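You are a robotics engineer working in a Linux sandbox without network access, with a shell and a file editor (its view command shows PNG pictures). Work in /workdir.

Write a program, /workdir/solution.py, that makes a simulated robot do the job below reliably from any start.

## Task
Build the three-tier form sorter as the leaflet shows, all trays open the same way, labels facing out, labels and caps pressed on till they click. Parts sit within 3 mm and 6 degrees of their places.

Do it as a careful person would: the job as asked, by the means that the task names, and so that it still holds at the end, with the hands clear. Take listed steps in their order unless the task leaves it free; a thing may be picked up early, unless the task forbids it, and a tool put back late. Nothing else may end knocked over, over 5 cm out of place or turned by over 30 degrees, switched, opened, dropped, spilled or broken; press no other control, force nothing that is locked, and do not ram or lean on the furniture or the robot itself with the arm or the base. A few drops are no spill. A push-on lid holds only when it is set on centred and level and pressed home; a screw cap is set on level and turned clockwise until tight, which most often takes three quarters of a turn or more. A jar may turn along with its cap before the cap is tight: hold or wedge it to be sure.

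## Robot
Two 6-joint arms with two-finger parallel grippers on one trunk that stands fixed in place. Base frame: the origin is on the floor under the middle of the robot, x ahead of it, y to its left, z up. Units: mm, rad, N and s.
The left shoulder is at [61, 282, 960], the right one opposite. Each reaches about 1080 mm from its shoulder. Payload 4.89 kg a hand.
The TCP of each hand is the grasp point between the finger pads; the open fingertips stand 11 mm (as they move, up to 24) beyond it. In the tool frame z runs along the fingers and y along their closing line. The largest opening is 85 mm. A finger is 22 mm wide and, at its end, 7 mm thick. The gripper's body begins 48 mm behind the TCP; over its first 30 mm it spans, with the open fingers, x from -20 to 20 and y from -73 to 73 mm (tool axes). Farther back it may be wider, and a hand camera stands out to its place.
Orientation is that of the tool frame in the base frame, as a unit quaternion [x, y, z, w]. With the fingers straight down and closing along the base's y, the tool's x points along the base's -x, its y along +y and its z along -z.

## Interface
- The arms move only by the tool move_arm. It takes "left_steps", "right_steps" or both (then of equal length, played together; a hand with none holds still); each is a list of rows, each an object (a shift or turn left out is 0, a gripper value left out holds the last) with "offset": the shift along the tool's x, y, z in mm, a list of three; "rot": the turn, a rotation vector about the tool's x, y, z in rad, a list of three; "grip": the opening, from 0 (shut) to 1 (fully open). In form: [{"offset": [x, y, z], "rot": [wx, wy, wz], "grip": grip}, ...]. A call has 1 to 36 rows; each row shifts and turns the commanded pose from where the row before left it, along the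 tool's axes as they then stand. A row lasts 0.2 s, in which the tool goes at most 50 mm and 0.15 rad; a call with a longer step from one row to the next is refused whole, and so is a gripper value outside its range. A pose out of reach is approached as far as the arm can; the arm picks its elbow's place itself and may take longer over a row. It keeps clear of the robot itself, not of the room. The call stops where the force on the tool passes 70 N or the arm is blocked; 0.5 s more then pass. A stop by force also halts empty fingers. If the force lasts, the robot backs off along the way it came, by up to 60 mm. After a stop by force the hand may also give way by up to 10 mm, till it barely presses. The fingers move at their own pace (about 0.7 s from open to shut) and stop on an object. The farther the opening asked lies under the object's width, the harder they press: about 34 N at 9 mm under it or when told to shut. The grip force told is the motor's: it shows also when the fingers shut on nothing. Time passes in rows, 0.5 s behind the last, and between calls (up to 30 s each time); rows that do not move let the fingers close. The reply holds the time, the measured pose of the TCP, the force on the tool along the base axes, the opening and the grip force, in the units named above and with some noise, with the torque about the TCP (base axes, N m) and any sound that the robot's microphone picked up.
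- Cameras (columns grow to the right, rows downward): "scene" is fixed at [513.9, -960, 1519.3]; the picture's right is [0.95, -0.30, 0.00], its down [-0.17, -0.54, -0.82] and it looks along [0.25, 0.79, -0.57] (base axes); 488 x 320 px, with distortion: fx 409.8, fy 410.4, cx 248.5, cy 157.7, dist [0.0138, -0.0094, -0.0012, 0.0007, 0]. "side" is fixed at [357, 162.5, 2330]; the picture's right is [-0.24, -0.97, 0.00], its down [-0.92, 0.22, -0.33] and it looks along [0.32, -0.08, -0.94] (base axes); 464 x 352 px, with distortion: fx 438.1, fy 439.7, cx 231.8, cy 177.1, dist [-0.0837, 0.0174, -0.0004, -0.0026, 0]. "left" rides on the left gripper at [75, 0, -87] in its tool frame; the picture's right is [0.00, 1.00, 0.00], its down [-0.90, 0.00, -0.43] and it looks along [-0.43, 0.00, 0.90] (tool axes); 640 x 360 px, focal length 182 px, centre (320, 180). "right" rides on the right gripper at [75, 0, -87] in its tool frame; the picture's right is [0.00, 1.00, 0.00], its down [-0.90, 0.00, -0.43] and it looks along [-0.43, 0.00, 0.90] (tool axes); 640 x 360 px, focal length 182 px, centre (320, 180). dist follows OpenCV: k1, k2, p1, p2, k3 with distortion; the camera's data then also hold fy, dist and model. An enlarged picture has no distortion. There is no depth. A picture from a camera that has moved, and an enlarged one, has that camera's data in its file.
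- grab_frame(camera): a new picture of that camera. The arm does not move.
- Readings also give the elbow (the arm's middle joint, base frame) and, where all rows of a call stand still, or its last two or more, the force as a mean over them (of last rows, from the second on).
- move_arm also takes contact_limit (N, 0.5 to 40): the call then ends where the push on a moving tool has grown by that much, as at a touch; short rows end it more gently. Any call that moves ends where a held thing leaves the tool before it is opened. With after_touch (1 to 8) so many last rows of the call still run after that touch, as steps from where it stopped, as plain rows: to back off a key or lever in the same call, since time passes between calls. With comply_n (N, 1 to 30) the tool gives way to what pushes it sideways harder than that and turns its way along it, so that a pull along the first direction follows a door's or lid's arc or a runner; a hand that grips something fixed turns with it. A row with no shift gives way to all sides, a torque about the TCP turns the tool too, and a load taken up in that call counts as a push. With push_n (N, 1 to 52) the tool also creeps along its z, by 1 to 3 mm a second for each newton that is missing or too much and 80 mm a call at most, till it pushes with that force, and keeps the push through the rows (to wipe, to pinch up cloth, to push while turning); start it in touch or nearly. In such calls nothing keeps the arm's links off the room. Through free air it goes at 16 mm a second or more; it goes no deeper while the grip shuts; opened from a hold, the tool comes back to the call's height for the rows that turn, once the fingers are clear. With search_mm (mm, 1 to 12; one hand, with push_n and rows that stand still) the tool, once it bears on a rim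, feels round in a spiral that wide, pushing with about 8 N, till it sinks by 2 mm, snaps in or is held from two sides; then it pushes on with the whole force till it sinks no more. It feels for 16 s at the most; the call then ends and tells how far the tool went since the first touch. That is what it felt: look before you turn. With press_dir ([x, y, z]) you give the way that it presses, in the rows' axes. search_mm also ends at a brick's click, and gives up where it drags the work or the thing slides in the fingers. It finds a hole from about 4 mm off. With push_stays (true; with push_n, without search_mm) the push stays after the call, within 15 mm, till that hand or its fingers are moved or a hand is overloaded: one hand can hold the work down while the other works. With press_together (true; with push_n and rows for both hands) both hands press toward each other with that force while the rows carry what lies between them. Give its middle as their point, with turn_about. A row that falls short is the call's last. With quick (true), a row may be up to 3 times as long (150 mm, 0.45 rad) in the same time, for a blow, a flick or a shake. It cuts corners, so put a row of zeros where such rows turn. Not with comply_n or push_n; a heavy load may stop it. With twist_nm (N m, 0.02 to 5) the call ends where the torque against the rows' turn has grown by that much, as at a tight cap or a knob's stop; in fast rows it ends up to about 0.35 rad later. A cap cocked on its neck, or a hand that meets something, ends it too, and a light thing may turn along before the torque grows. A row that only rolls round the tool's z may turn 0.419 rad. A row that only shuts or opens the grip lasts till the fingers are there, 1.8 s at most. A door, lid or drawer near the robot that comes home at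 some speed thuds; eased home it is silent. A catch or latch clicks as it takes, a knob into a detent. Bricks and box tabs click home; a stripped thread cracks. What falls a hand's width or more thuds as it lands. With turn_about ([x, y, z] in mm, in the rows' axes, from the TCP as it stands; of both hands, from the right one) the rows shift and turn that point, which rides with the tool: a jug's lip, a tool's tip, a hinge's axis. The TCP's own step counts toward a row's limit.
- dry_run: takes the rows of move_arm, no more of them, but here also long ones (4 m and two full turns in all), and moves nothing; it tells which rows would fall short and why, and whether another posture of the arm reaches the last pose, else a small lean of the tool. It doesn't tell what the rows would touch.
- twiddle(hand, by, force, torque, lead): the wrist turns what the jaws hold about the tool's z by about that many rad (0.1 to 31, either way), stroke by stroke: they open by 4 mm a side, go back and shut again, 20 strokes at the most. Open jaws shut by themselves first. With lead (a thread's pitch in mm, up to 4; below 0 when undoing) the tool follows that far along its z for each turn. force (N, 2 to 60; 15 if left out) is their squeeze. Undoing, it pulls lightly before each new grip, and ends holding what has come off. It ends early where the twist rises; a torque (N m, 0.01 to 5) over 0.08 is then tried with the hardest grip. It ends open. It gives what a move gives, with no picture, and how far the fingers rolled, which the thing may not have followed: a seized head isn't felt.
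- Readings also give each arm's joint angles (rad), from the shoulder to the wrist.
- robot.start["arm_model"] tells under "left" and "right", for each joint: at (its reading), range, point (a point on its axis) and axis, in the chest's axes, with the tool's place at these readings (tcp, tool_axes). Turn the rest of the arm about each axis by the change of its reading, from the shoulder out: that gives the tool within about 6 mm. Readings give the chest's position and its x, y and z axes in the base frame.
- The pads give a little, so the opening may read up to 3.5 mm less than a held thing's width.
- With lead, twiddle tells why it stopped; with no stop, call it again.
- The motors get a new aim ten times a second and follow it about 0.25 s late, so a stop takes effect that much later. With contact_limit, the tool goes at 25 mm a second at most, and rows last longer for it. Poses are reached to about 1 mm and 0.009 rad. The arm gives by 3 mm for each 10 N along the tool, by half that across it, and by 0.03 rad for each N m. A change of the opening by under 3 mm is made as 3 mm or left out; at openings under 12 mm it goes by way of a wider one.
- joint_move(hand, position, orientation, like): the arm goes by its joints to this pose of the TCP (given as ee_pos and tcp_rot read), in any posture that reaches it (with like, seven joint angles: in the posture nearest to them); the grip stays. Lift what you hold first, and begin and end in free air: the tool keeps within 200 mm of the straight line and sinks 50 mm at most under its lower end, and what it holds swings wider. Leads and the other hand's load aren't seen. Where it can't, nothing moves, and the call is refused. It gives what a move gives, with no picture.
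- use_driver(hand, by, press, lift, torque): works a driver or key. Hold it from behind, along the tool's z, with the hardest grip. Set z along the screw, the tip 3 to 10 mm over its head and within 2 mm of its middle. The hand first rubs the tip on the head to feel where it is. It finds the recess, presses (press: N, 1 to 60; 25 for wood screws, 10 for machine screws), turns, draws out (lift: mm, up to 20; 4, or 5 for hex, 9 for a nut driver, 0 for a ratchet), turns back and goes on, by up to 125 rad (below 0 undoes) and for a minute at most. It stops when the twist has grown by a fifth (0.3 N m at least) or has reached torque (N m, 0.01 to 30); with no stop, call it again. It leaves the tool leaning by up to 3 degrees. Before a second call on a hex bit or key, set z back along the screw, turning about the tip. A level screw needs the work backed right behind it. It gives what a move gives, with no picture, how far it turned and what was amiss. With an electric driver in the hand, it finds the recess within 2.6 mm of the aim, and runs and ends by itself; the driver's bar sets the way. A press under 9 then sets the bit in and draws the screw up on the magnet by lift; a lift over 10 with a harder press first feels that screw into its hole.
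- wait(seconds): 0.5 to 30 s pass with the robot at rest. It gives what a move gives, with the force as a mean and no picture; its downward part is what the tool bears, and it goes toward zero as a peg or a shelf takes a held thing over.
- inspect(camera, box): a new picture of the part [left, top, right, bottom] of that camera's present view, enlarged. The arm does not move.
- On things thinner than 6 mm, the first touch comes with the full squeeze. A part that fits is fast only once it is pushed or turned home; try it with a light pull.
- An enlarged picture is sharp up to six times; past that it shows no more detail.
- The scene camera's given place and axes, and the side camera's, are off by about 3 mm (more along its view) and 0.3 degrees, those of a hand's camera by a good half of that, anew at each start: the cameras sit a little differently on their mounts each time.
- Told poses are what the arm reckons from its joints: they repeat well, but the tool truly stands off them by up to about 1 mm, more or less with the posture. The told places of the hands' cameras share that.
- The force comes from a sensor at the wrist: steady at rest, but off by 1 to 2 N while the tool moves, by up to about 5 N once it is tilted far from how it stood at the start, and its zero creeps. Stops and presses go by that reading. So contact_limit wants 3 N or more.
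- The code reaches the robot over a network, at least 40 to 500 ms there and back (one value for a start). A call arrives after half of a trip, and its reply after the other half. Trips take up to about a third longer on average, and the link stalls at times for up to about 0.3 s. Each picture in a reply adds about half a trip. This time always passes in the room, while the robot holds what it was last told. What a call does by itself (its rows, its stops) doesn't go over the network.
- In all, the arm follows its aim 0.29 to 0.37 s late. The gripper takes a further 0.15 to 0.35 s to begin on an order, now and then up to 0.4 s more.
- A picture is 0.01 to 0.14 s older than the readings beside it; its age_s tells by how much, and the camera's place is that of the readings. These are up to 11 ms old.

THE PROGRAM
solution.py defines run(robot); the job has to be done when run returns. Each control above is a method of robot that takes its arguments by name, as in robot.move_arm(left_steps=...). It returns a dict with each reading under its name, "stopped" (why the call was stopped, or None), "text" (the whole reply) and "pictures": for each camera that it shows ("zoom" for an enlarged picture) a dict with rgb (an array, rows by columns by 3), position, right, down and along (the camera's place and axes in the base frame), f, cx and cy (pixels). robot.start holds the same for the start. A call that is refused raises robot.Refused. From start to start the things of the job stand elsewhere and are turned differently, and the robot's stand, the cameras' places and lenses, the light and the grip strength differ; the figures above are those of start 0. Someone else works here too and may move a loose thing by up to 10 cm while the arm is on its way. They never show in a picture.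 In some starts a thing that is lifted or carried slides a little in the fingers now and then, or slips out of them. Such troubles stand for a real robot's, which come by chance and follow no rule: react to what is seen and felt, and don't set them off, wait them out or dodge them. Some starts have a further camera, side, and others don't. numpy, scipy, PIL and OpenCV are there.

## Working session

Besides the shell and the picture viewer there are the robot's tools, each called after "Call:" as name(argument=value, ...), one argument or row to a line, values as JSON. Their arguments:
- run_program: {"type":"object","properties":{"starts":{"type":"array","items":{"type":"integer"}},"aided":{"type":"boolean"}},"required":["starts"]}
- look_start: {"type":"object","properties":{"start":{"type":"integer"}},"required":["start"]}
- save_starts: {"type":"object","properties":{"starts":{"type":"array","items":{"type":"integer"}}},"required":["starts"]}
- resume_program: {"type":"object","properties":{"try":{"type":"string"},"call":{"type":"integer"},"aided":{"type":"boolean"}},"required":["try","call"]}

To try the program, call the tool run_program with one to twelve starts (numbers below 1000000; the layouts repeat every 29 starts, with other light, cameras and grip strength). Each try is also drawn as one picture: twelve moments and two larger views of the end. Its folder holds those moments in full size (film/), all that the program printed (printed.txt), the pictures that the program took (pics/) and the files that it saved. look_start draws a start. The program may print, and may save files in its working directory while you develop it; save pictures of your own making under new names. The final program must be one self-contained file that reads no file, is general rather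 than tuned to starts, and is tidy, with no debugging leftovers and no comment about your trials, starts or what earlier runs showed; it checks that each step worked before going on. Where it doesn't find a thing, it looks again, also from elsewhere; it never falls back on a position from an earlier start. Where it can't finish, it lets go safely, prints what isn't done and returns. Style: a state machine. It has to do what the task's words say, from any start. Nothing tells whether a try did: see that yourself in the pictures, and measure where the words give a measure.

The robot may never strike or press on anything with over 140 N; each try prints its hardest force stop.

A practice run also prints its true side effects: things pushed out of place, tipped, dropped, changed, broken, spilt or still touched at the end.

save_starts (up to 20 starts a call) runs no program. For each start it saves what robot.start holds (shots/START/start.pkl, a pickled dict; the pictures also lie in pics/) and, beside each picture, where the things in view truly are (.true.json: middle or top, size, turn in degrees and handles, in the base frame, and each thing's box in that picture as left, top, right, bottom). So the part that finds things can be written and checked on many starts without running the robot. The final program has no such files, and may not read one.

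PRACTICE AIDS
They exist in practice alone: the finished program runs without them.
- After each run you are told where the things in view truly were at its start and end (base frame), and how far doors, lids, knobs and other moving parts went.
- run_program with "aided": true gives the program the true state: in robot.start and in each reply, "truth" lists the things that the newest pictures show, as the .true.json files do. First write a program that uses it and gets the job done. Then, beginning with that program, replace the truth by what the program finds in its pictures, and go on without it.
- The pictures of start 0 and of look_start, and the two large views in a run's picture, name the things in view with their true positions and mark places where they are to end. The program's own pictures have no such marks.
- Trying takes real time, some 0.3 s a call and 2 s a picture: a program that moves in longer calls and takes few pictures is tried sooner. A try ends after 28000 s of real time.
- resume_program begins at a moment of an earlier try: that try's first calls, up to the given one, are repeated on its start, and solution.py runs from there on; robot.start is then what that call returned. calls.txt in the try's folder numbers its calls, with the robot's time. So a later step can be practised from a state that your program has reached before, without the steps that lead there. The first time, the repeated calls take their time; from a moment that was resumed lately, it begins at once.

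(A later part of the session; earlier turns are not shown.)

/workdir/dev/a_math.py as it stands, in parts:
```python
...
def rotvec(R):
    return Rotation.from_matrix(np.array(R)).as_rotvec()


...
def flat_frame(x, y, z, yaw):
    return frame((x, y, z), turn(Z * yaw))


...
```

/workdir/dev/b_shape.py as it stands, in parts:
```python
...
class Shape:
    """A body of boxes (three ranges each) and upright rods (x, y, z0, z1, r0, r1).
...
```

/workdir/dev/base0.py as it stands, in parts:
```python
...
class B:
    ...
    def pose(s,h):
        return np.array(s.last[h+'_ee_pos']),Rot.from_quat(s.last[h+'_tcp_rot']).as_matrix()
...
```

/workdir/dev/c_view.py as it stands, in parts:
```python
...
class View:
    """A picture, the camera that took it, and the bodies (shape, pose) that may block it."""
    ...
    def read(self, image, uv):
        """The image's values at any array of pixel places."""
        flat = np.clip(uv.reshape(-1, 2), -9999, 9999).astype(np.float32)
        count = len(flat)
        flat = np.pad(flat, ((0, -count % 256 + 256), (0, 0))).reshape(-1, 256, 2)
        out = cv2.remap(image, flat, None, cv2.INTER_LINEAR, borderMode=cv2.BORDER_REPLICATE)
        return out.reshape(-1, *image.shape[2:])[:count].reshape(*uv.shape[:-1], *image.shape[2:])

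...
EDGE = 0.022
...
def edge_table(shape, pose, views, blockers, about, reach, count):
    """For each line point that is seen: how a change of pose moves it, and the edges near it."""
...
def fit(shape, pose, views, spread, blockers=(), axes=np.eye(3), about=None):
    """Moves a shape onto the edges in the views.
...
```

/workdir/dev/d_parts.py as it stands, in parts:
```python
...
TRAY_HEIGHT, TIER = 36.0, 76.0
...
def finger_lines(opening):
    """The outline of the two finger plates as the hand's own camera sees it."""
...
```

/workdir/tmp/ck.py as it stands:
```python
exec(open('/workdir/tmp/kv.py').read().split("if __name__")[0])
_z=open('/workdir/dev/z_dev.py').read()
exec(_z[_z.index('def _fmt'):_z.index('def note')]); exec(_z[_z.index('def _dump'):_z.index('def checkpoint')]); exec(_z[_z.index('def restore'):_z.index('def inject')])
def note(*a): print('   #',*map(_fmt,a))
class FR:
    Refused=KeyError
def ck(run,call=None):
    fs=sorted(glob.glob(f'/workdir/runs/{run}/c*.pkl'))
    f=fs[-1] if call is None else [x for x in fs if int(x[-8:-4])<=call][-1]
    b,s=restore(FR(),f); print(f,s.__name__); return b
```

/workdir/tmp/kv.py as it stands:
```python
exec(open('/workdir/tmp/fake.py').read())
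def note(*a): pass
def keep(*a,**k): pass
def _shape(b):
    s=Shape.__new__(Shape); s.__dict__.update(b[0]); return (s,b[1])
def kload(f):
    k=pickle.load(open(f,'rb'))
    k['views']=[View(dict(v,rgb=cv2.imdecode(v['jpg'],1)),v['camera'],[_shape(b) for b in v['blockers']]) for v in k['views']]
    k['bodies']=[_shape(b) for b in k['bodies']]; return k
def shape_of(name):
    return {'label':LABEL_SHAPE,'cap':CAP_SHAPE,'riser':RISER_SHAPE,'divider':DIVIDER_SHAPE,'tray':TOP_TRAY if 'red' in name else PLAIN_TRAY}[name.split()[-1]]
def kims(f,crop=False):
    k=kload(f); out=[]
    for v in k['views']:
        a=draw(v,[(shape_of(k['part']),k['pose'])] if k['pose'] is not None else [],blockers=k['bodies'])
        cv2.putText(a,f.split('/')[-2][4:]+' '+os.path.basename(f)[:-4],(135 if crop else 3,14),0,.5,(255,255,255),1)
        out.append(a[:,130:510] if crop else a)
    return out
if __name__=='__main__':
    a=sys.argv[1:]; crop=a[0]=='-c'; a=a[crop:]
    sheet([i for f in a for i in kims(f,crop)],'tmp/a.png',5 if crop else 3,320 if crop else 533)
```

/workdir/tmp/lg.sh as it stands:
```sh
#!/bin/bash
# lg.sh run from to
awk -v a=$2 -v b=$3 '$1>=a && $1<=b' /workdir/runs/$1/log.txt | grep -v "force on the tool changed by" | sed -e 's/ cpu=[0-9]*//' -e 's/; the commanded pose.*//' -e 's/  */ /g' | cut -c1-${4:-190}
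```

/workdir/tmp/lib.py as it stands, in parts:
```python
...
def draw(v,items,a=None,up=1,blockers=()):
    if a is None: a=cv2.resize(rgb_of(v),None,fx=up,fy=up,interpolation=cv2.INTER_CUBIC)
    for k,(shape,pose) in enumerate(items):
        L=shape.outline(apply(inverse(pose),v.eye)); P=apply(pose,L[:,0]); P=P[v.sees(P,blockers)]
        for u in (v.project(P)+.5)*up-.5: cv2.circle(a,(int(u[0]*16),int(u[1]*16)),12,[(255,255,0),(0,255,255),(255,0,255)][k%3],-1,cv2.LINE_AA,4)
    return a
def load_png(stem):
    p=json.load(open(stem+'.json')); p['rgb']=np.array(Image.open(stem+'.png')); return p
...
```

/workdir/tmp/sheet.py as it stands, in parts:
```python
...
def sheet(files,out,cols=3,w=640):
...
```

```bash
cd /workdir && cat > tmp/t.py <<'EOF'
exec(open('/workdir/tmp/ck.py').read())
for d in sorted(glob.glob('runs/02[25]_start*')):
    f=sorted(glob.glob(d+'/c*.pkl'))[-1]; c=pickle.load(open(f,'rb'))
    print(d[-10:],*[f"{o['trim'][1][:3,3]} {1000*rotvec(o['trim'][1][:3,:3])}" for o in c['objs'][3:5]])
b=ck('025_start45'); a=b.arms[0]; out=[]
for n in (3,7,11,39):
    views=[View(load_png(f'runs/025_start45/pics/{n+k:03d}_zoom'),a.mount) for k in (0,1)]
    S=finger_lines(85.1)
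    F=fit(S,np.eye(4),views,[4.5]*3+[.004]*3,about=a.mount[:3,3]); print(F.pose[:3,3],F.share)
    out+=[draw(v,[(S,F.pose),(S,np.eye(4))]) for v in views]
sheet(out,'tmp/a.png',4,400)
EOF
python3 tmp/t.py
```

```text
22_start13 [-0.27 -0.01  3.07] [ 2.13 -0.26 -0.88] [0.13 0.29 1.75] [ 2.29  0.69 -0.91]
22_start14 [-1.87  0.95 -0.01] [1.14 1.83 4.46] [-2.31 -1.51  1.92] [1.53 0.18 3.4 ]
22_start16 [ 0.82 -0.74  0.81] [ 2.27  1.03 -2.26] [ 0.05  1.17 -1.91] [-1.82 -0.66 -0.05]
22_start17 [-0.51 -1.18  0.47] [6.23 0.5  1.09] [-0.24 -0.09 -0.5 ] [ 5.25 -0.95 -3.1 ]
22_start19 [-0.19 -1.11 -0.54] [ 4.77 -0.98 -0.26] [ 0.66 -1.11  3.51] [ 1.12 -0.15  0.3 ]
22_start20 [0.05 0.53 0.69] [ 3.39 -1.57 -2.59] [-0.06 -2.42  2.69] [ 1.1  -1.64 -2.18]
22_start22 [ 1.71 -1.11  0.16] [ 3.67 -1.18 -2.09] [ 1.74 -3.85 -0.09] [ 0.99  1.18 -1.49]
22_start24 [-0.18 -0.36  0.81] [3.14 0.53 1.67] [ 1.42 -1.3  -2.42] [ 1.05 -0.24  1.51]
22_start25 [0.63 0.5  1.46] [ 0.77 -1.06 -1.73] [ 0.81 -1.88  1.7 ] [ 1.39  0.55 -0.17]
22_start26 [-1.64 -0.1   2.17] [ 4.26 -1.37 -0.56] [-1.41 -1.6  -5.47] [-0.04 -0.7   0.44]
22_start27 [-1.07 -0.45  3.5 ] [ 2.79 -1.07  1.45] [ 0.27 -1.76 -3.61] [1.94 0.78 1.65]
22_start28 [-0.56 -1.16  1.83] [-0.34  1.61 -1.99] [-0.14  0.37  1.66] [ 0.33 -1.35  2.52]
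25_start25 [0.66 0.48 1.47] [ 0.65 -1.14 -1.56] [ 0.81 -1.88  1.71] [ 1.35  0.5  -0.09]
25_start28 [-0.58 -1.19  1.84] [-0.56  1.82 -1.93] [-0.14  0.38  1.65] [ 0.42 -1.29  2.51]
25_start30 [ 0.14 -1.74  4.57] [ 1.35  0.03 -0.79] [ 0.   -2.95  0.59] [ 0.89 -0.32 -2.32]
25_start32 [-0.83  1.54  0.36] [ 2.73  1.84 -0.55] [-1.48 -0.66 -2.42] [ 3.93 -0.71  0.58]
25_start35 [-2.96  0.24 -2.32] [4.21 0.19 1.27] [-0.23 -1.99 -0.7 ] [ 1.82 -0.69 -0.11]
25_start45 [-0.68 -2.16  6.38] [ 1.3  -0.46 -1.47] [ 0.81 -0.21  1.33] [ 1.61 -0.99  1.67]
25_start49 [-0.74  0.61  2.18] [ 3.09 -1.66 -0.78] [ 1.61 -0.15 -0.59] [4.14 0.55 1.34]
25_start52 [-0.48 -0.27  2.63] [4.08 0.45 0.82] [1.57 0.26 4.23] [ 3.37 -0.37 -1.46]
25_start58 [0.77 0.02 1.65] [5.61 0.63 2.33] [ 1.58  0.39 -0.18] [ 3.11 -0.28 -1.44]
25_start60 [ 0.04 -0.33  0.16] [ 2.07 -0.53 -2.31] [ 1.39 -1.35 -4.62] [3.89 1.86 2.48]
25_start67 [ 1.2  -0.16  3.11] [ 5.33 -0.08 -2.97] [ 0.94 -1.67 -1.55] [ 2.53 -0.7  -1.06]
25_start73 [0.96 0.75 0.85] [4.35 1.13 1.7 ] [ 2.29 -0.11  1.32] [ 2.87 -1.81  1.01]
/workdir/runs/025_start45/c0466.pkl give_up
[ 0.61  0.67 -6.65] 0.9679762871149491Traceback (most recent call last):
  File "/workdir/tmp/t.py", line 7, in <module>
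    views=[View(load_png(f'runs/025_start45/pics/{n+k:03d}_zoom'),a.mount) for k in (0,1)]
                ~~~~~~~~^^^^^^^^^^^^^^^^^^^^^^^^^^^^^^^^^^^^^^^^^
  File "<string>", line 15, in load_png
FileNotFoundError: [Errno 2] No such file or directory: 'runs/025_start45/pics/007_zoom.json'
```

View /workdir/tmp/a.png

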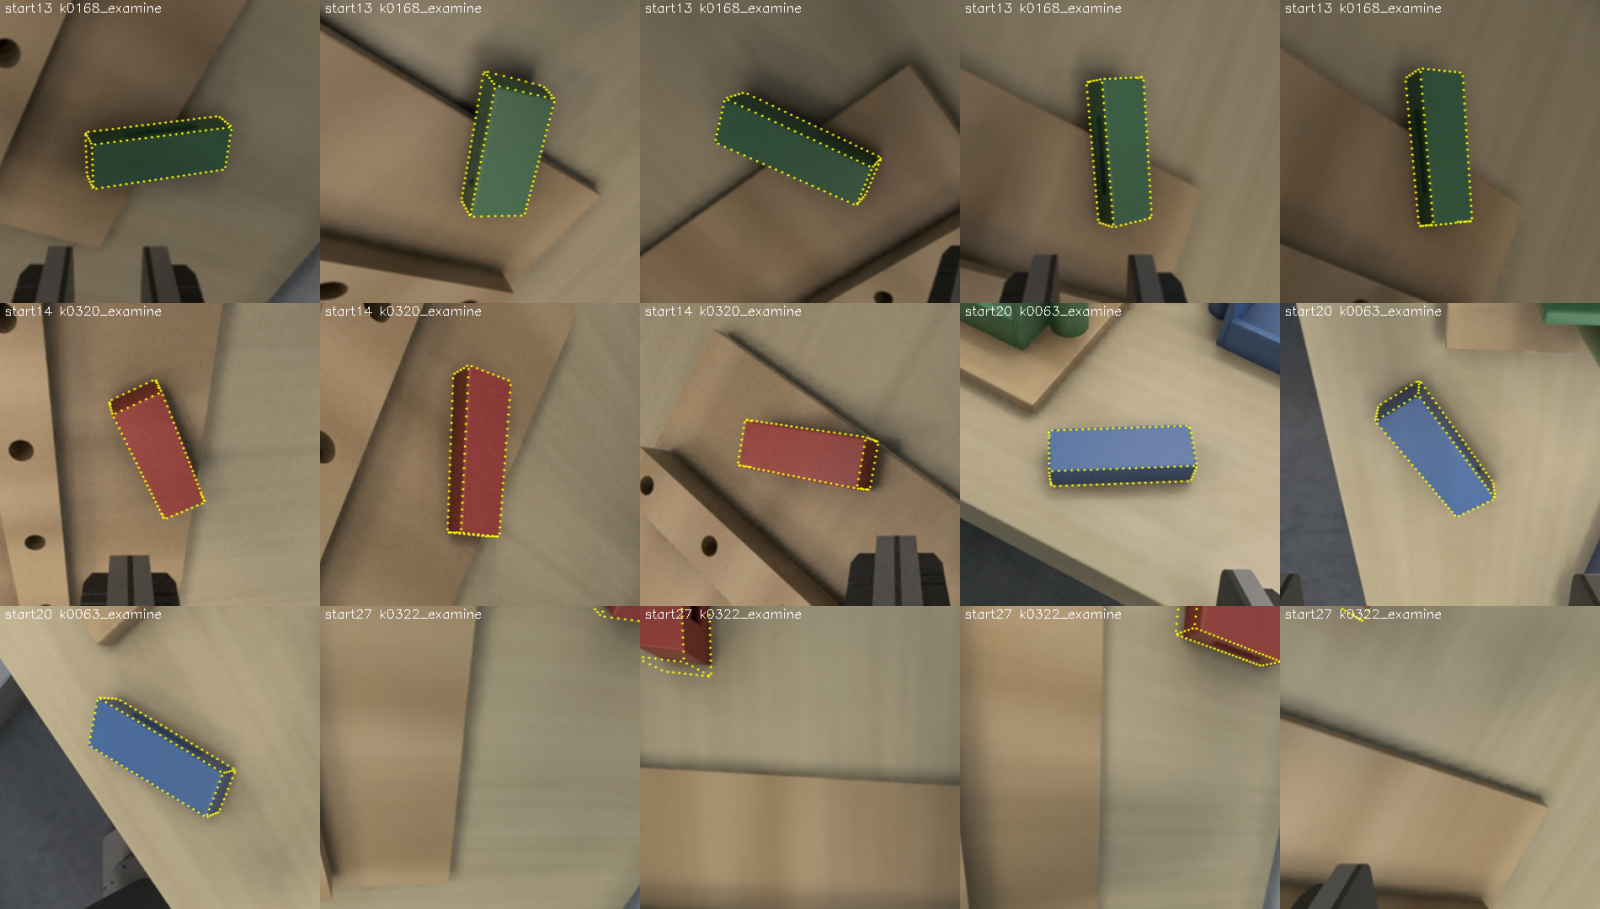

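```bash
cd /workdir && tmp/lg.sh 025_start45 205 335 200 | grep -v -E "stock|sighting|==|at home|over " | head -70
```

```text
 210 recognised green label <723.2 398.2 753.8 x[ 0. -0. 1.] z[ 0.93 0.37 -0. ]> 2.81 0.62 True False
 210 plan green label 2.25 14.06 inf 1.82
 210 move green label left 2.25 19.60 False <730.2 380.6 778.6 x[-0.36 0.91 0.2 ] z[-0.07 0.18 -0.98]> <649.7 37.3 745.8 x[ 0. -0. 1.] z[-1. 0.08 0. ]>
 212 refit green label [-2.3 4.1 -0.0] [-0.0 -0.0 0.018] 0.16 75 0.31
 212 SETBACK the green label is not where it was
 217 refit green tray [-0.4 1.0 -0.3] [0.0 -0.0 -0.0] 0.72 950 0.99
 217 refit red tray [0.0 -0.3 -0.1] [-0.0 0.0 0.0] 0.69 1148 1.00
 224 recognised green label <704.5 423.6 753.8 x[-0. -0. 1.] z[0.94 0.34 0. ]> 2.71 0.55 False False
 224 plan green label 2.39 14.06 inf 1.82
 224 move green label left 2.39 19.60 False <710.7 405.7 778.7 x[-0.33 0.92 0.19] z[-0.06 0.18 -0.98]> <649.7 37.3 745.8 x[ 0. -0. 1.] z[-1. 0.08 0. ]>
 226 refit green label [-0.1 -0.3 0.4] [-0.0 0.0 0.002] 0.91 74 1.00
 229 gripped False [-0.5 0.6 0.1] [0.001 0.002 0.001] 19.90 [-0.2 0.0 -0.3]
 232 in hand green label [0.0 -0.2 -0.4] [0.001 0.002 -0.001] 0.85 0.85 74
 234 laid True [0.138 0.187 0.197] [-0.002 0.003 0.001] [-0.4 -1.3 0.8]
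 236 plan green label 3.75 6.88 inf 2.33
 236 move green label right 3.75 57.60 False <636.1 38.4 764.5 x[ 0.55 -0.04 0.83] z[ 0.83 -0.07 -0.56]> <625.7 -261.7 749.8 x[-0.82 0.57 0. ] z[0. 0. 1.]>
 239 refit green label [0.6 0.9 -0.0] [0.0 0.003 0.002] 0.95 97 1.00
 242 gripped False [0.1 -0.6 -0.2] [0.001 0.001 -0.005] 58.10 [-0.7 0.5 0.0]
 245 in hand green label [0.086 -0.124 0.026] [0.003 -0.011 -0.001] 0.93 0.93 97
 247 laid True [0.0 0.0 0.3] [0.0 -0.0 -0.001] [-0.6 0.4 1.0]
 249 plan green label 1.56 0.07 1.63 1.47
 249 move green label right 1.56 57.60 True <623.3 -260.0 768.9 x[ 0.82 -0.57 -0. ] z[ 0. -0. -1.]> <737.8 -57.8 842.0 x[ 1. -0.08 0. ] z[0. 0. 1.]>
 251 refit green label [-1.0 0.3 0.0] [0.001 0.002 -0.008] 0.95 97 0.72
 254 gripped False [-0.0 -0.3 0.4] [0.001 -0.0 -0.004] 58.10 [-0.5 0.1 1.8]
 257 in hand green label [0.2 -0.0 -0.1] [0.0 0.012 -0.001] 0.93 0.93 97
 260 refit green tray [0.6 -0.7 0.2] [0.0 0.001 -0.005] 0.89 313 1.00
 260 in hand green label [0.3 -0.0 -0.1] [0.0 0.012 0.0] 0.94 0.94 97
 262 down True [0.4 0.0 1.0] [0.002 -0.002 -0.004] [0.1 -0.4 2.4]
 265 refit green label [1.3 0.5 -0.8] [-0.012 -0.014 -0.012] 0.87 97 0.74
 268 touch right True [0.3 0.3 1.6] [-0.5 0.0 2.1]
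 269 pushed 18 [0.1 0.3 1.1] [-2.7 -0.4 18.1] False None
 270 reply {'heard': 'snap'}
 270 pushed 30 [-0.3 0.4 0.0] [-7.0 -2.3 28.9] True None
 272 plan riser 1.26 0.51 1.78 0.79
 272 move rear left riser on the green tray left 1.26 14.00 True <808.4 329.9 802.2 x[0.48 0.72 0.5 ] z[ 0.28 0.42 -0.87]> <951.0 15.0 872.0 x[ 1. -0.09 0. ] z[0. 0. 1.]>
 275 refit riser [0.1 0.7 -0.0] [-0.0 -0.0 0.0] 0.11 57 1.00
 275 SETBACK the riser is not where it was
 279 refit green tray [-0.0 0.7 -0.3] [0.0 -0.0 0.003] 0.71 888 0.99
 279 refit red tray [-0.3 -0.3 -0.1] [-0.0 0.0 -0.0] 0.68 1139 1.00
 286 unrecognised riser [811.3 334.3 784.1] 0.56
 286 plan riser 1.25 0.64 1.89 0.79
 286 move rear left riser on the green tray right 1.25 14.00 True <726.3 -433.6 802.0 x[-0.86 0.09 0.5 ] z[-0.5 0.05 -0.87]> <950.8 15.9 872.0 x[ 1. -0.08 0. ] z[0. 0. 1.]>
 289 refit riser [0.036 -0.173 0.127] [-0.0 -0.0 0.0] 0.70 57 1.00
 292 gripped False [-0.4 -0.7 -0.4] [0.003 0.002 0.002] 14.00 [-0.9 0.3 1.7]
 296 in hand riser [-0.2 -0.3 0.1] [-0.001 0.002 -0.001] 0.60 0.60 57
 299 refit green tray [0.0 -0.6 0.1] [-0.0 0.0 0.001] 0.62 78 0.16
 299 SETBACK the green tray is not where it was
 302 in hand riser [-0.2 -0.3 0.2] [0.005 0.006 0.003] 0.62 0.62 55
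 305 refit green tray [-0.1 -0.6 0.0] [-0.001 0.0 0.001] 0.56 76 0.26
 305 SETBACK the green tray is not where it was
 308 refit green tray [-1.0 0.7 0.1] [-0.0 0.0 0.004] 0.56 396 1.00
 311 in hand riser [-0.2 -0.3 0.2] [0.003 0.003 0.001] 0.57 0.57 57
 314 refit green tray [0.9 -1.2 0.1] [0.0 0.0 -0.002] 0.60 74 0.22
 314 SETBACK the green tray is not where it was
 317 in hand riser [-0.2 -0.3 0.2] [0.002 0.003 0.001] 0.59 0.59 57
 320 refit green tray [1.2 -1.3 -0.0] [-0.0 0.001 -0.004] 0.51 72 0.38
 320 SETBACK the green tray is not where it was
 323 in hand riser [-0.2 -0.3 0.2] [0.003 0.004 0.001] 0.56 0.56 57
 326 refit green tray [1.0 -1.1 0.1] [0.0 0.001 -0.002] 0.62 72 0.38
 326 SETBACK the green tray is not where it was
 329 in hand riser [-0.2 -0.3 0.1] [0.004 0.004 0.002] 0.60 0.60 56
 332 refit green tray [1.0 -1.2 0.0] [-0.0 0.0 -0.001] 0.57 76 0.19
 332 SETBACK the green tray is not where it was
 335 laid True [0.2 0.4 -0.6] [0.002 -0.001 -0.001] [-0.8 0.9 2.1]
```

```bash
cd /workdir && tmp/lg.sh 025_start45 335 480 200 | grep -E "laid|recog|move |SETB|gripp" | grep -v "tray is not" | head -40; R=runs/025_start45; python3 tmp/kv.py $R/k0217_refit.pkl $R/k0226_refit.pkl $R/k0279_refit.pkl $R/k0275_refit.pkl $R/k0299_refit.pkl $R/k0265_refit.pkl
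```

```text
 335 laid True [0.2 0.4 -0.6] [0.002 -0.001 -0.001] [-0.8 0.9 2.1]
 343 unrecognised riser [625.9 -261.3 774.4] 1.44
 418 unrecognised riser [865.3 398.0 759.4] 0.50
 418 unrecognised red label [868.2 379.9 756.7] None
 418 move rear left riser on the green tray right 1.25 14.00 True <680.5 -428.5 802.0 x[-0.86 0.09 0.5 ] z[-0.5 0.05 -0.87]> <949.4 17.0 872.0 x[ 1. -0.08 0. ] z[0. 0. 1.]>
 426 gripped False [0.5 0.0 0.3] [-0.002 0.001 -0.003] 14.00 [-0.5 0.6 1.5]
 469 laid True [-0.9 -0.1 26.7] [0.003 -0.002 -0.002] [-0.4 0.6 4.9]
```

View /workdir/tmp/a.png

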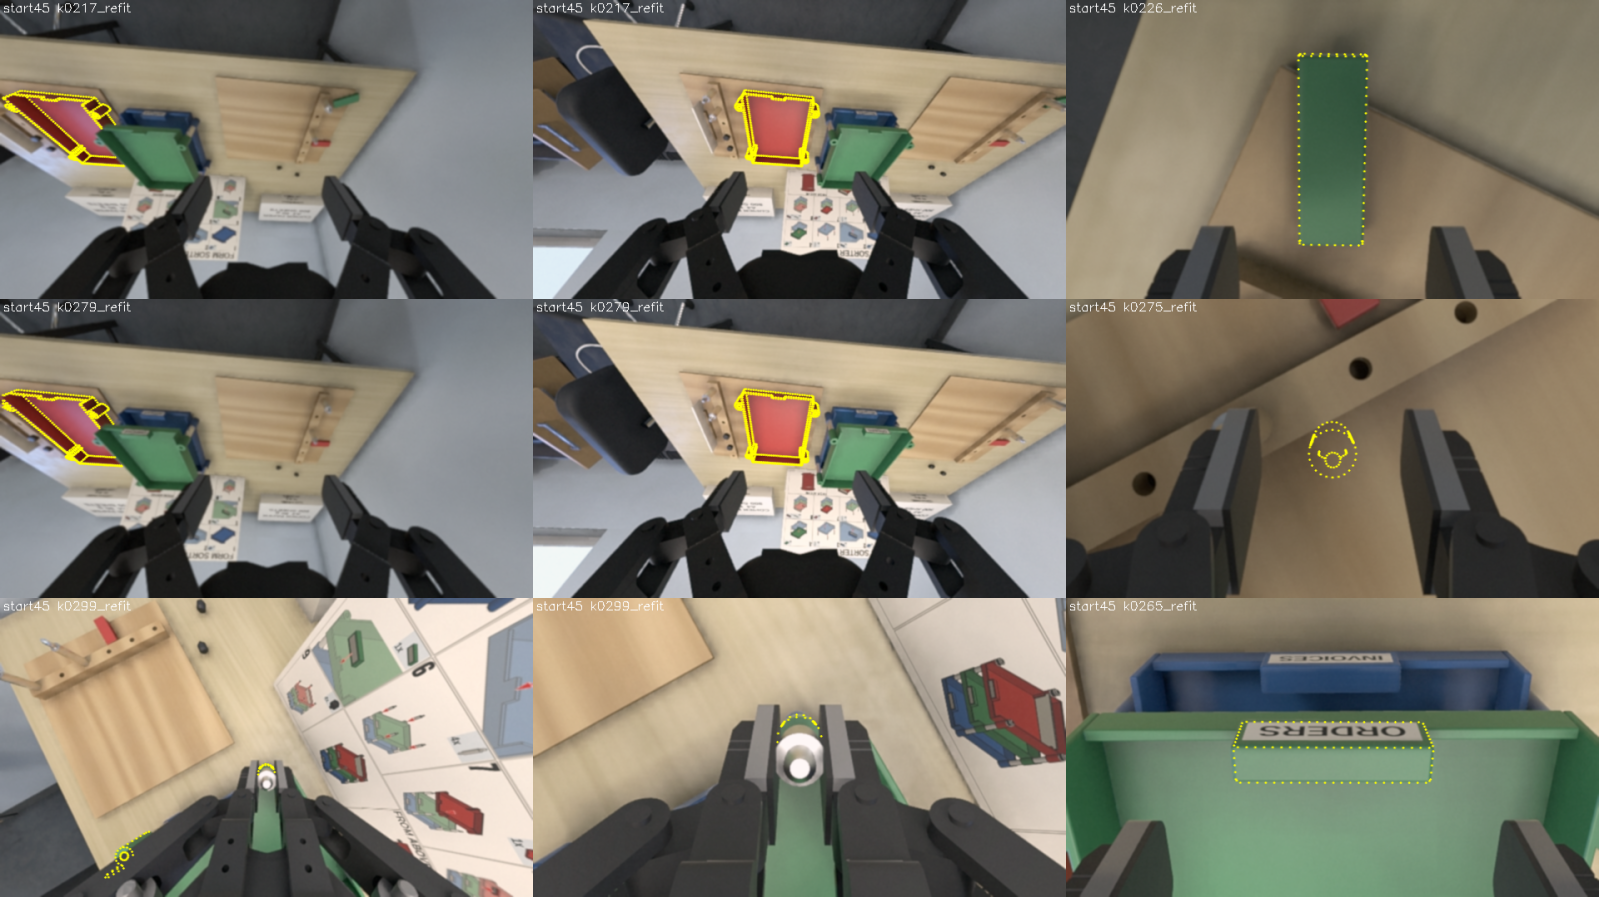

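```bash
cd /workdir && tmp/lg.sh 025_start52 0 999 200 | grep -B1 "tray is not where"; tmp/lg.sh 025_start52 0 999 230 | grep -A400 "move green tray" | grep -v -E "==|at home|sighting" | head -64; ls runs/025_start52/ | grep -E "examine|search" | tr '\n' ' '
```

```text
 88 refit blue tray [1.9 0.1 -0.6] [0.0 -0.001 0.002] 0.78 224 0.00
 88 SETBACK the blue tray is not where it was
--
 94 refit blue tray [2.0 0.1 -0.5] [0.0 -0.001 0.002] 0.79 225 0.00
 94 SETBACK the blue tray is not where it was
 190 move green tray left 0.71 3.00 True <756.5 417.7 782.8 x[-0.99 -0.15 0. ] z[-0. -0. -1.]> <830.8 96.9 816.0 x[1. 0.07 0. ] z[0. 0. 1.]>
 193 refit green tray [2.8 1.2 -0.1] [-0.002 0.001 -0.001] 0.74 433 1.00
 196 gripped False [-0.3 0.2 -0.3] [-0.004 0.003 -0.001] 3.40 [0.0 -0.4 1.2]
 198 reply {'stopped': 'stopped in row 5 (left hand): the held thing left the tool
 198 SETBACK the left arm fell short: stopped in row 5 (left hand): the held thing left the tool
 204 refit blue tray [-1.3 -0.1 -0.4] [0.0 0.0 -0.001] 0.51 747 0.95
 206 refit red tray [-0.199 0.184 -0.15] [-0.0 0.0 0.001] 0.63 1196 1.00
 217 unrecognised green tray [736.6 369.7 755.6] None
 227 unrecognised green tray [757.2 373.6 755.6] None
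 241 unrecognised green tray [800.4 346.1 755.9] 0.49
 264 unrecognised green tray [777.1 360.7 756.6] 1.01
 287 unrecognised green tray [820.3 401.3 756.4] 1.47
 287 unrecognised cap [830.4 438.9 767.5] None
 323 unrecognised green tray [767.0 389.9 756.6] None
 334 unrecognised green tray [734.2 338.9 756.8] None
 344 unrecognised green tray [755.1 374.8 756.0] 0.22
 354 unrecognised green tray [800.2 346.1 755.8] 0.83
 368 recognised green tray <763.9 375.4 755.9 x[0.98 0.18 0.03] z[-0.01 -0.08 1. ]> 2.40 1.35 False False
 368 plan green tray 0.73 0.06 0.79 0.65
 368 move green tray left 0.73 3.00 True <748.5 452.6 797.1 x[-0.98 -0.18 -0.03] z[ 0.01 0.08 -1. ]> <830.2 97.3 816.0 x[1. 0.07 0. ] z[0. 0. 1.]>
 370 refit green tray [0.6 -1.1 0.1] [-0.006 0.002 0.003] 0.62 470 0.98
 373 gripped False [0.2 -0.4 -0.5] [-0.002 0.001 -0.004] 3.40 [-0.4 0.8 0.4]
 374 reply {'stopped': 'stopped in row 4 (left hand): the held thing left the tool
 374 SETBACK the left arm fell short: stopped in row 4 (left hand): the held thing left the tool
 380 refit blue tray [-2.6 0.6 -0.3] [-0.0 0.0 0.003] 0.53 785 0.98
 382 refit red tray [-1.2 0.4 -0.2] [-0.0 0.0 -0.002] 0.68 1187 1.00
 394 unrecognised green tray [744.8 368.2 756.2] None
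 404 unrecognised green tray [763.8 381.1 755.8] 1.06
 414 unrecognised green tray [727.1 343.3 755.8] None
 424 unrecognised green tray [779.1 373.0 756.1] 0.63
 434 unrecognised green tray [802.1 345.5 756.3] None
 452 unrecognised green tray [721.8 376.1 756.3] None
 466 unrecognised green tray [773.4 350.6 756.0] 0.30
 483 unrecognised green tray [730.9 411.0 756.7] None
 513 unrecognised green tray [761.6 387.6 756.0] 0.74
 523 unrecognised green tray [792.6 370.2 756.1] 1.33
 533 unrecognised green tray [734.3 339.2 756.2] None
 547 unrecognised green tray [745.2 395.5 755.6] 0.81
 557 unrecognised green tray [777.5 360.9 756.1] 1.25
 579 unrecognised green tray [810.3 331.0 756.2] None
 591 unrecognised green tray [777.7 405.3 756.8] None
 627 unrecognised green tray [776.6 392.0 756.1] 0.67
 637 unrecognised green tray [760.6 378.0 756.7] None
 647 unrecognised green tray [720.0 349.2 756.5] None
 661 unrecognised green tray [742.2 398.8 756.4] -0.27
 687 unrecognised green tray [790.0 340.6 756.7] 1.24
 702 unrecognised green tray [738.9 353.8 756.5] None
k0040_examine.pkl k0071_search.pkl k0077_examine.pkl k0211_search.pkl k0217_examine.pkl k0221_search.pkl k0227_examine.pkl k0231_search.pkl k0235_search.pkl k0241_examine.pkl k0245_search.pkl k0249_search.pkl k0253_search.pkl k0258_search.pkl k0264_examine.pkl k0268_search.pkl k0272_search.pkl k0279_search.pkl k0287_examine.pkl k0294_search.pkl k0298_search.pkl k0302_search.pkl k0306_search.pkl k0310_search.pkl k0316_search.pkl k0323_examine.pkl k0327_search.pkl k0334_examine.pkl k0338_search.pkl k0344_examine.pkl k0348_search.pkl k0354_examine.pkl k0358_search.pkl k0362_search.pkl k0368_examine.pkl k0388_search.pkl k0394_examine.pkl k0398_search.pkl k0404_examine.pkl k0408_search.pkl k0414_examine.pkl k0418_search.pkl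 k0424_examine.pkl k0428_search.pkl k0434_examine.pkl k0438_search.pkl k0442_search.pkl k0446_search.pkl k0452_examine.pkl k0456_search.pkl k0460_search.pkl k0466_examine.pkl k0471_search.pkl k0475_search.pkl k0483_examine.pkl k0489_search.pkl k0493_search.pkl k0497_search.pkl k0501_search.pkl k0507_search.pkl k0513_examine.pkl k0517_search.pkl k0523_examine.pkl k0527_search.pkl k0533_examine.pkl k0537_search.pkl k0541_search.pkl k0547_examine.pkl k0551_search.pkl k0557_examine.pkl k0561_search.pkl k0565_search.pkl k0569_search.pkl k0573_search.pkl k0579_examine.pkl k0584_search.pkl k0591_examine.pkl k0598_search.pkl k0602_search.pkl k0606_search.pkl k0611_search.pkl k0615_search.pkl k0621_search.pkl k0627_examine.pkl k0631_search.pkl k0637_examine.pkl k0641_search.pkl k0647_examine.pkl k0651_search.pkl k0655_search.pkl k0661_examine.pkl k0665_search.pkl k0669_search.pkl k0673_search.pkl k0677_search.pkl k0681_search.pkl k0687_examine.pkl k0693_search.pkl k0702_examine.pkl k0708_search.pkl k0712_search.pkl k0716_search.pkl k0720_search.pkl k0724_search.pkl 
```

```bash
cd /workdir && R=runs/025_start52; python3 tmp/kv.py $R/k0088_refit.pkl $R/k0193_refit.pkl $R/k0217_examine.pkl $R/k0404_examine.pkl $R/k0368_examine.pkl; grep gains $R/log.txt
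```

```text
   4 gains left [108.0 101.0 93.0] 0.95
   6 gains right [105.0 102.0 94.0] 0.97
```

View /workdir/tmp/a.png

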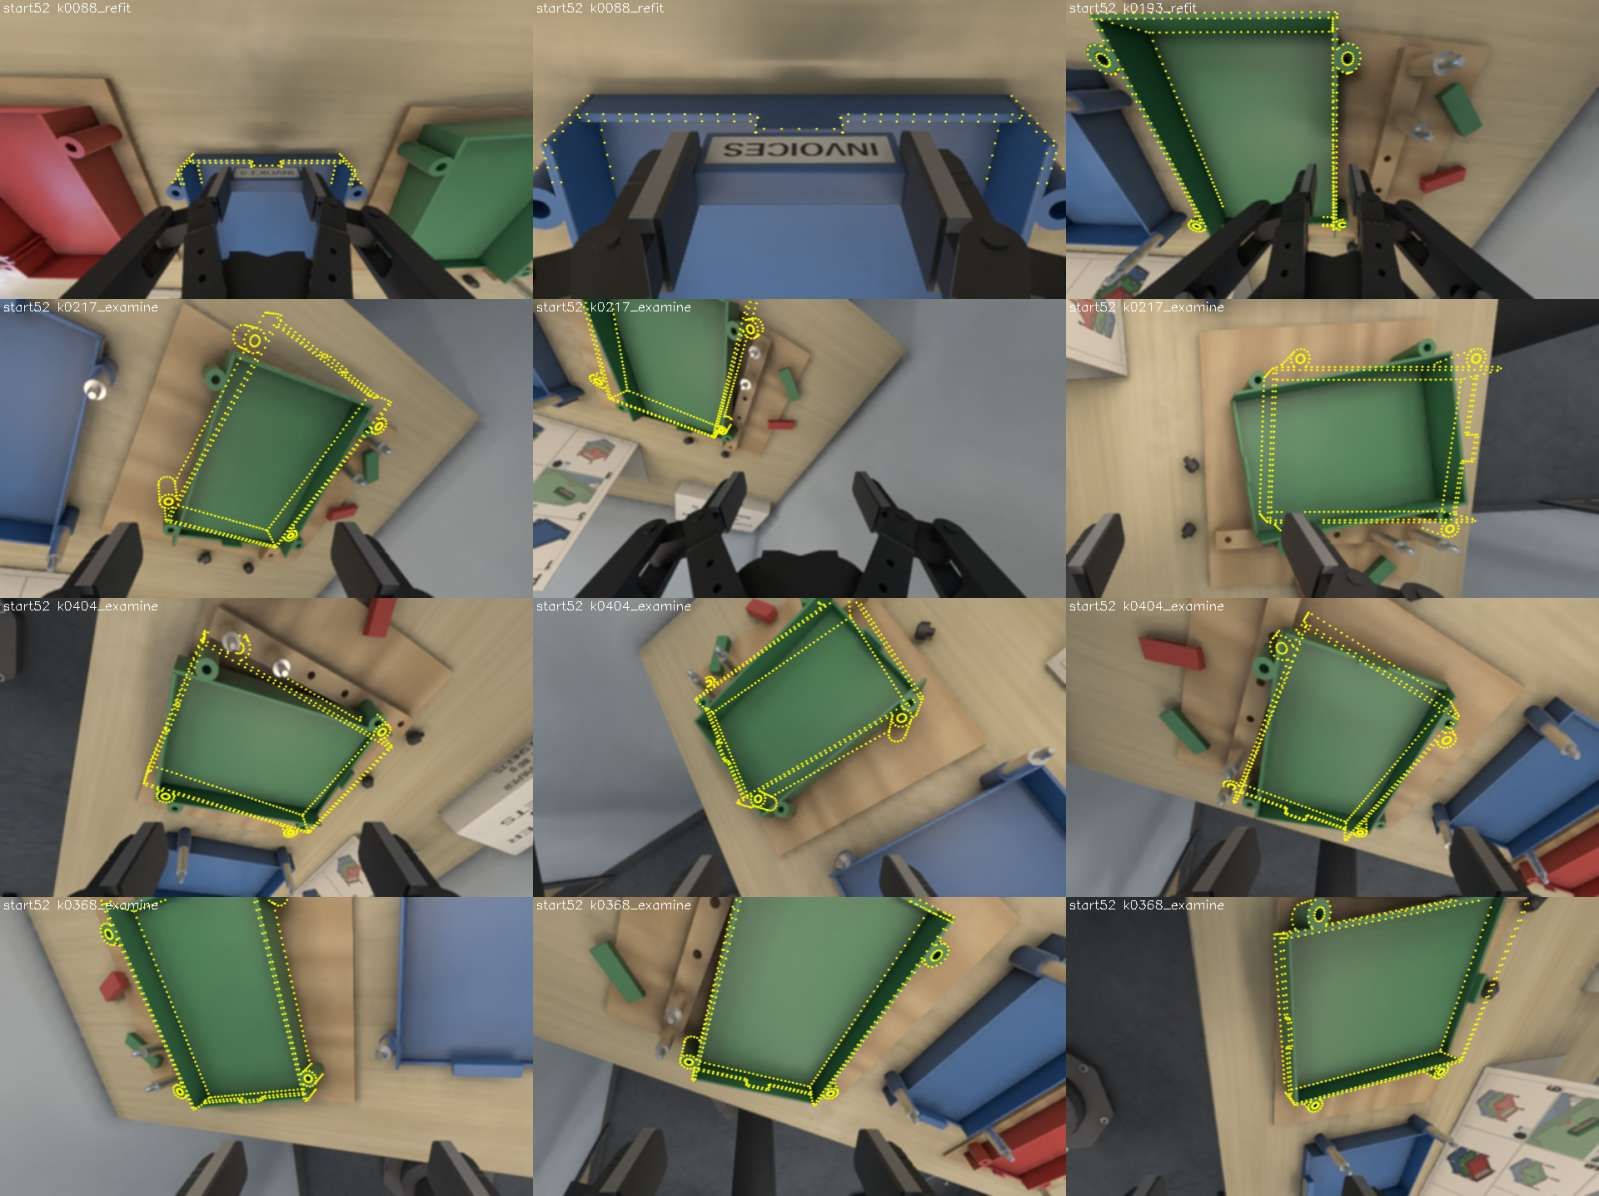

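```bash
cd /workdir && cat > tmp/t27.py <<'EOF'
exec(open('/workdir/tmp/kv.py').read().split("if __name__")[0])
M=[]
for f in sorted(glob.glob('/workdir/runs/025_start*/k*_tray.pkl')):
    k=kload(f); S=shape_of(k['part'])
    s=[fit(S,k['pose']@flat_frame(0,0,0,a),k['views'],(2,2,.3,0,0,.01)).share for a in (0,np.pi)]
    M.append(s[0]-s[1])
print('survey',np.sort(M))
M=[]
for d in sorted(glob.glob('/workdir/runs/025_start*')):
    L=open(d+'/log.txt').read().split('\n')
    for a,b in zip(L,L[1:]):
        if '== fetch' in a and 'refit' in b and 'tray' in b:
            k=kload(f"{d}/k{int(b.split()[0]):04d}_refit.pkl"); S=shape_of(k['part'])
            s=[fit(S,k['pose']@flat_frame(0,0,0,a),k['views'],(3,3,.4,.005,.005,.02),k['bodies']).share for a in (0,np.pi)]
            M.append(s[0]-s[1])
print('fetch',np.sort(M))
n=collections.Counter()
for f in sorted(glob.glob('/workdir/runs/0[12]*/k*_examine.pkl')):
    k=pickle.load(open(f,'rb'))
    if 'tray' in k['part']: n[f.split('/')[-2]]+=1
print(n)
EOF
python3 tmp/t27.py; ls tmp/x*.py; cat tmp/x3.py | head -60
```

```text
survey [-0.04 -0.01 -0.    0.03  0.04  0.04  0.04  0.04  0.04  0.05  0.05  0.05  0.05  0.06  0.06  0.06  0.06  0.07  0.07  0.08  0.08  0.08  0.08  0.08  0.08  0.09  0.09  0.09
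  0.09  0.09  0.1   0.1   0.1   0.12  0.12  0.13  0.13  0.14]
fetch [-0.08 -0.    0.03  0.07  0.08  0.09  0.09  0.09  0.09  0.1   0.1   0.1   0.11  0.11  0.11  0.12  0.12  0.12  0.13  0.13  0.13  0.15  0.15  0.2 ]
Counter({'025_start52': 31, '022_start26': 7, '025_start67': 2})
tmp/x1.py
tmp/x2.py
tmp/x3.py
tmp/x4.py
tmp/x5.py
def experiment(b, state):
    arm=b.arms[0]
    spot=b.bench.clearings(b.bench.caps[0]); spot=spot[np.hypot(spot[:,0]-640,spot[:,1]-120).argmin()]; note('spot',spot)
    for op in (18,):
      for tilt in (0,0.26,0.52,0.78,1.0):
        R=turn(-Y*tilt)@DOWN; balls=hand_balls(op); low=(balls[:,:3]@R[2]-balls[:,3]).min()
        T=frame(spot-Z*low-R[:,2]*(1,1,0)*24,R)
        b.eyes.bring(arm,shifted(T,12*Z),op)
        arm.feel(shifted(T,-10*Z),3); arm.robot.wait(seconds=.5); r=DEV['last']; arm._read(r)
        note('tilt',tilt,'open',arm.opening,'square corner height',(apply(arm.pose,balls[:,:3])[:,2]-balls[:,3]).min()-spot[2],arm.force)
        arm.go(shifted(arm.pose,25*Z))
```

```bash
cd /workdir && cat > tmp/t27.py <<'EOF'
exec(open('/workdir/tmp/kv.py').read().split("if __name__")[0])
ENDS=Shape(paths=[[(x*s,y0,z),(x*s,y1,z)] for x in (114,117) for s,y0,y1,z in ((1,-72,72,36),(-1,-72,-19,16),(-1,19,72,16),(-1,-13,13,26))],pitch=6)
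def ends(S,pose,views,bodies):
    r=[]
    for a in (0,np.pi):
        P=pose@flat_frame(0,0,0,a); r.append(fit(ENDS,P,views,(.3,0,0,0,0,0),[*bodies,(S,P)],P[:3,:3]).share)
    return r
out=[]
def go(f,tag,spread):
    k=kload(f); S=shape_of(k['part'])
    F=[fit(S,k['pose']@flat_frame(0,0,0,a),k['views'],spread,k['bodies']) for a in (0,np.pi)]
    e=ends(S,F[0].pose,k['views'],k['bodies']); e2=ends(S,F[1].pose,k['views'],k['bodies']); m=F[0].share-F[1].share
    if m<.035 or min(e[0]-e[1],e2[1]-e2[0])<.2:
        print(tag,f[-30:-8],round(m,2),np.array(e),np.array(e2[::-1])); out.extend(draw(v,[(S,F[0].pose)]) for v in k['views'])
    return e[0]-e[1]
print(np.sort([go(f,'survey',(2,2,.3,0,0,.01)) for f in sorted(glob.glob('/workdir/runs/025_start*/k00*_tray.pkl'))]))
M=[]
for d in sorted(glob.glob('/workdir/runs/025_start*')):
    L=open(d+'/log.txt').read().split('\n')
    for a,b in zip(L,L[1:]):
        if '== fetch' in a and 'refit' in b and 'tray' in b:
            M.append(go(f"{d}/k{int(b.split()[0]):04d}_refit.pkl",'fetch',(3,3,.4,.005,.005,.02)))
print('fetch',np.sort(M)); sheet(out[:12],'tmp/a.png',3,533)
EOF
python3 tmp/t27.py
```

```text
survey uns/025_start25/k0010_ -0.01 [0.21 0.34] [0.23 0.34]
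survey uns/025_start25/k0012_ 0.04 [0.35 0.21] [0.35 0.22]
survey uns/025_start25/k0014_ 0.05 [0.34 0.22] [0.33 0.23]
survey uns/025_start35/k0014_ 0.06 [0.35 0.22] [0.36 0.24]
survey uns/025_start52/k0014_ 0.07 [0.35 0.23] [0.36 0.24]
survey uns/025_start58/k0010_ -0.04 [0.21 0.35] [0.21 0.35]
survey uns/025_start58/k0014_ 0.05 [0.33 0.25] [0.33 0.25]
survey uns/025_start67/k0010_ 0.03 [0.44 0.22] [0.44 0.24]
survey uns/025_start67/k0014_ -0.0 [0.44 0.33] [0.27 0.35]
[-0.13 -0.13  0.08  0.11  0.11  0.12  0.12  0.14  0.22  0.24  0.24  0.24  0.24  0.25  0.26  0.27  0.27  0.29  0.29  0.3   0.31  0.32  0.36  0.38  0.38  0.4   0.43  0.43
  0.44  0.44  0.46  0.46  0.47  0.5   0.57  0.61]
fetch ns/025_start25/k0304_r -0.0 [0.5 0. ] [0.5  0.17]
fetch ns/025_start28/k0275_r 0.12 [0.48 0.45] [0.49 0.59]
fetch ns/025_start45/k0186_r 0.03 [0.5  0.22] [0.5  0.22]
fetch ns/025_start52/k0370_r -0.08 [0.3  0.94] [0.28 0.94]
fetch [-0.64  0.04  0.28  0.42  0.45  0.5   0.5   0.51  0.52  0.52  0.53  0.53  0.61  0.64  0.64  0.64  0.66  0.69  0.7   0.72  0.72  0.76  0.8   0.86]
```

View /workdir/tmp/a.png

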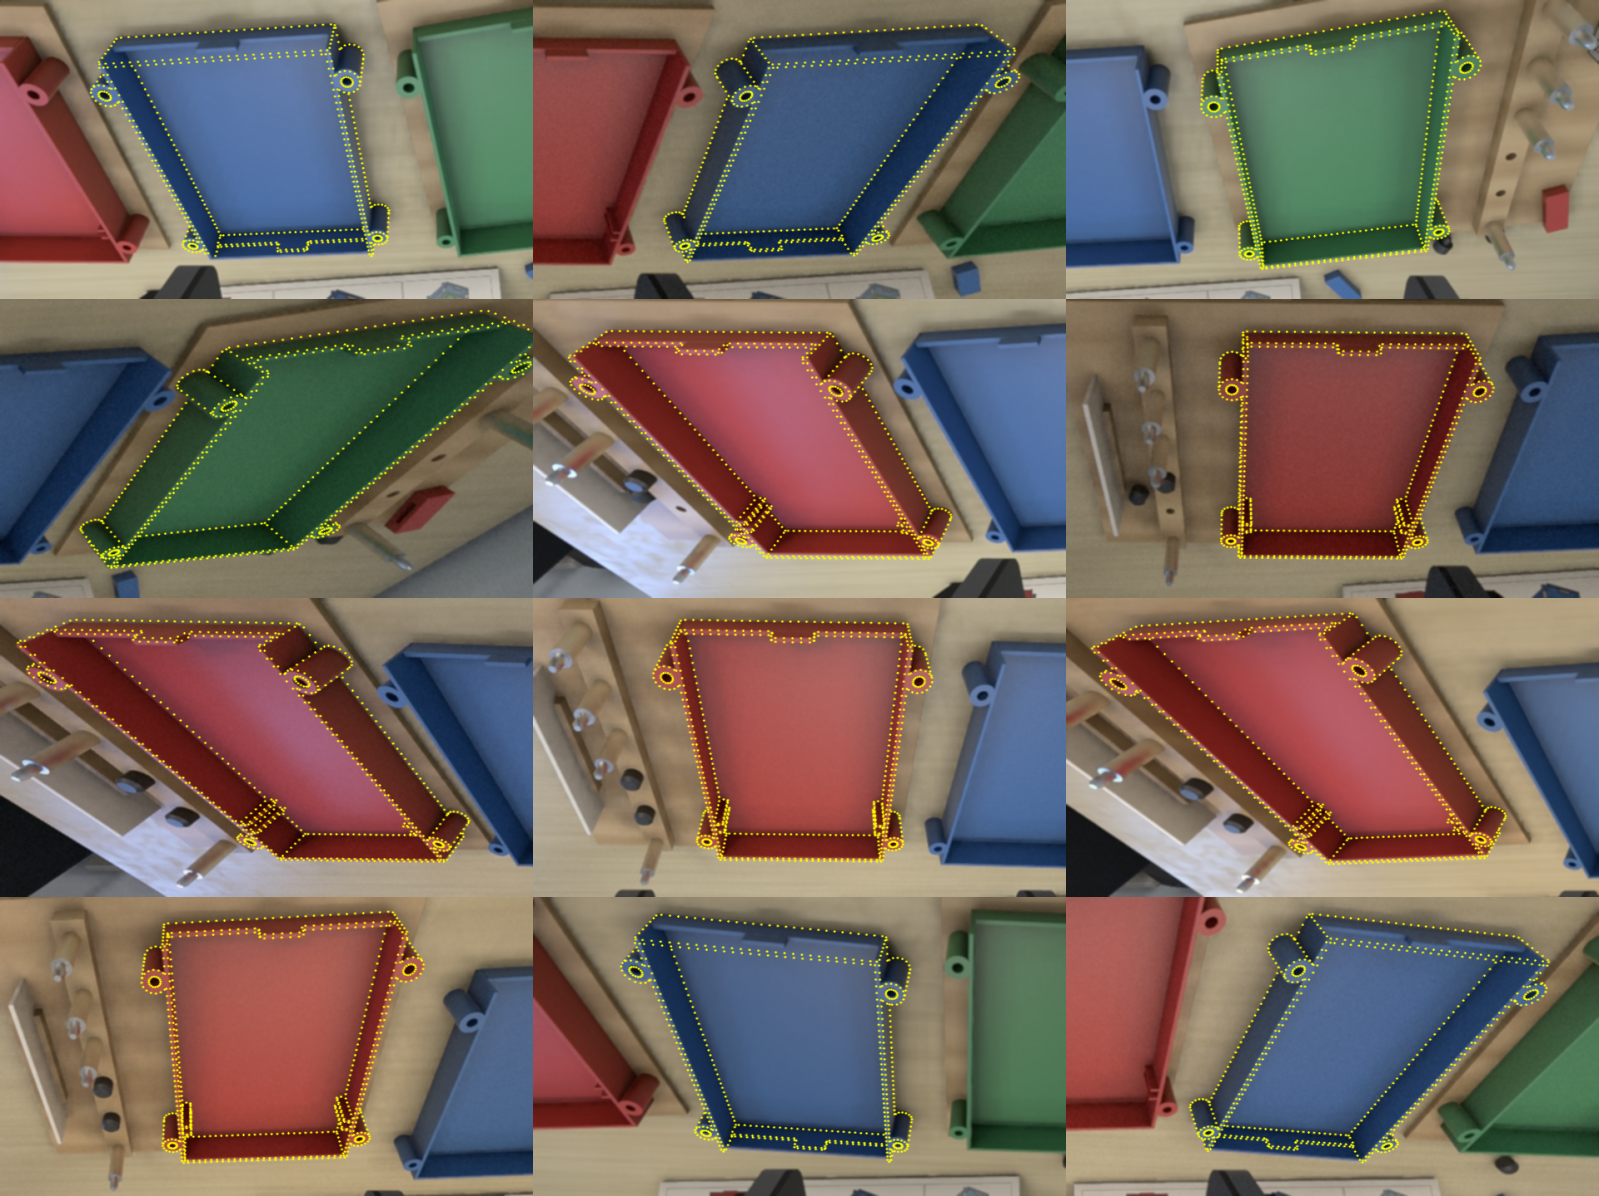

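```bash
cd /workdir && cat > tmp/t27.py <<'EOF'
exec(open('/workdir/tmp/kv.py').read().split("if __name__")[0])
def tray_facing(pose, views, bodies):
    def edged(x, z):
        rim = Shape(paths=[[(x, side * 20, z), (x, side * 66, z)] for side in (-1, 1)])
        strength = edge_table(rim, pose, views, bodies, pose[:3, 3], 0.0, 4)[1].max(1)
        return (strength ** 2 / (strength ** 2 + EDGE ** 2)).sum() / max(len(strength), 1)
    return sum(sign * (edged(sign * 115.5, TRAY_HEIGHT) - edged(sign * 115.5, 16)) for sign in (-1, 1))
def go(f):
    k=kload(f); return tray_facing(k['pose'],k['views'],k['bodies'])
print(np.sort([go(f) for f in sorted(glob.glob('/workdir/runs/025_start*/k00*_tray.pkl'))]))
M=[]
for d in sorted(glob.glob('/workdir/runs/02[25]_start*')):
    L=open(d+'/log.txt').read().split('\n')
    for a,b in zip(L,L[1:]):
        if '== fetch' in a and 'refit' in b and 'tray' in b:
            M.append(go(f"{d}/k{int(b.split()[0]):04d}_refit.pkl"))
print('fetch',np.sort(M))
EOF
python3 tmp/t27.py
```

```text
[-1.06 -1.05  0.27  0.71  0.81  0.83  0.84  0.85  0.92  0.94  0.95  0.95  0.97  0.98  0.98  0.98  1.03  1.04  1.08  1.09  1.09  1.09  1.13  1.14  1.14  1.15  1.16  1.17
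  1.2   1.2   1.22  1.22  1.25  1.26  1.33  1.34]
fetch [-0.76 -0.62 -0.56 -0.53 -0.51 -0.5  -0.47 -0.43 -0.41 -0.36 -0.34 -0.33 -0.32 -0.31 -0.31 -0.31 -0.3  -0.3  -0.27 -0.27 -0.21 -0.2  -0.17 -0.14  0.    0.16  0.17  0.19
  0.22  0.23  0.29  0.3   0.3   0.31  0.31  0.31  0.32  0.33  0.34  0.34  0.39  0.39  0.39  0.5   0.57  1.23  1.36  1.46]
```

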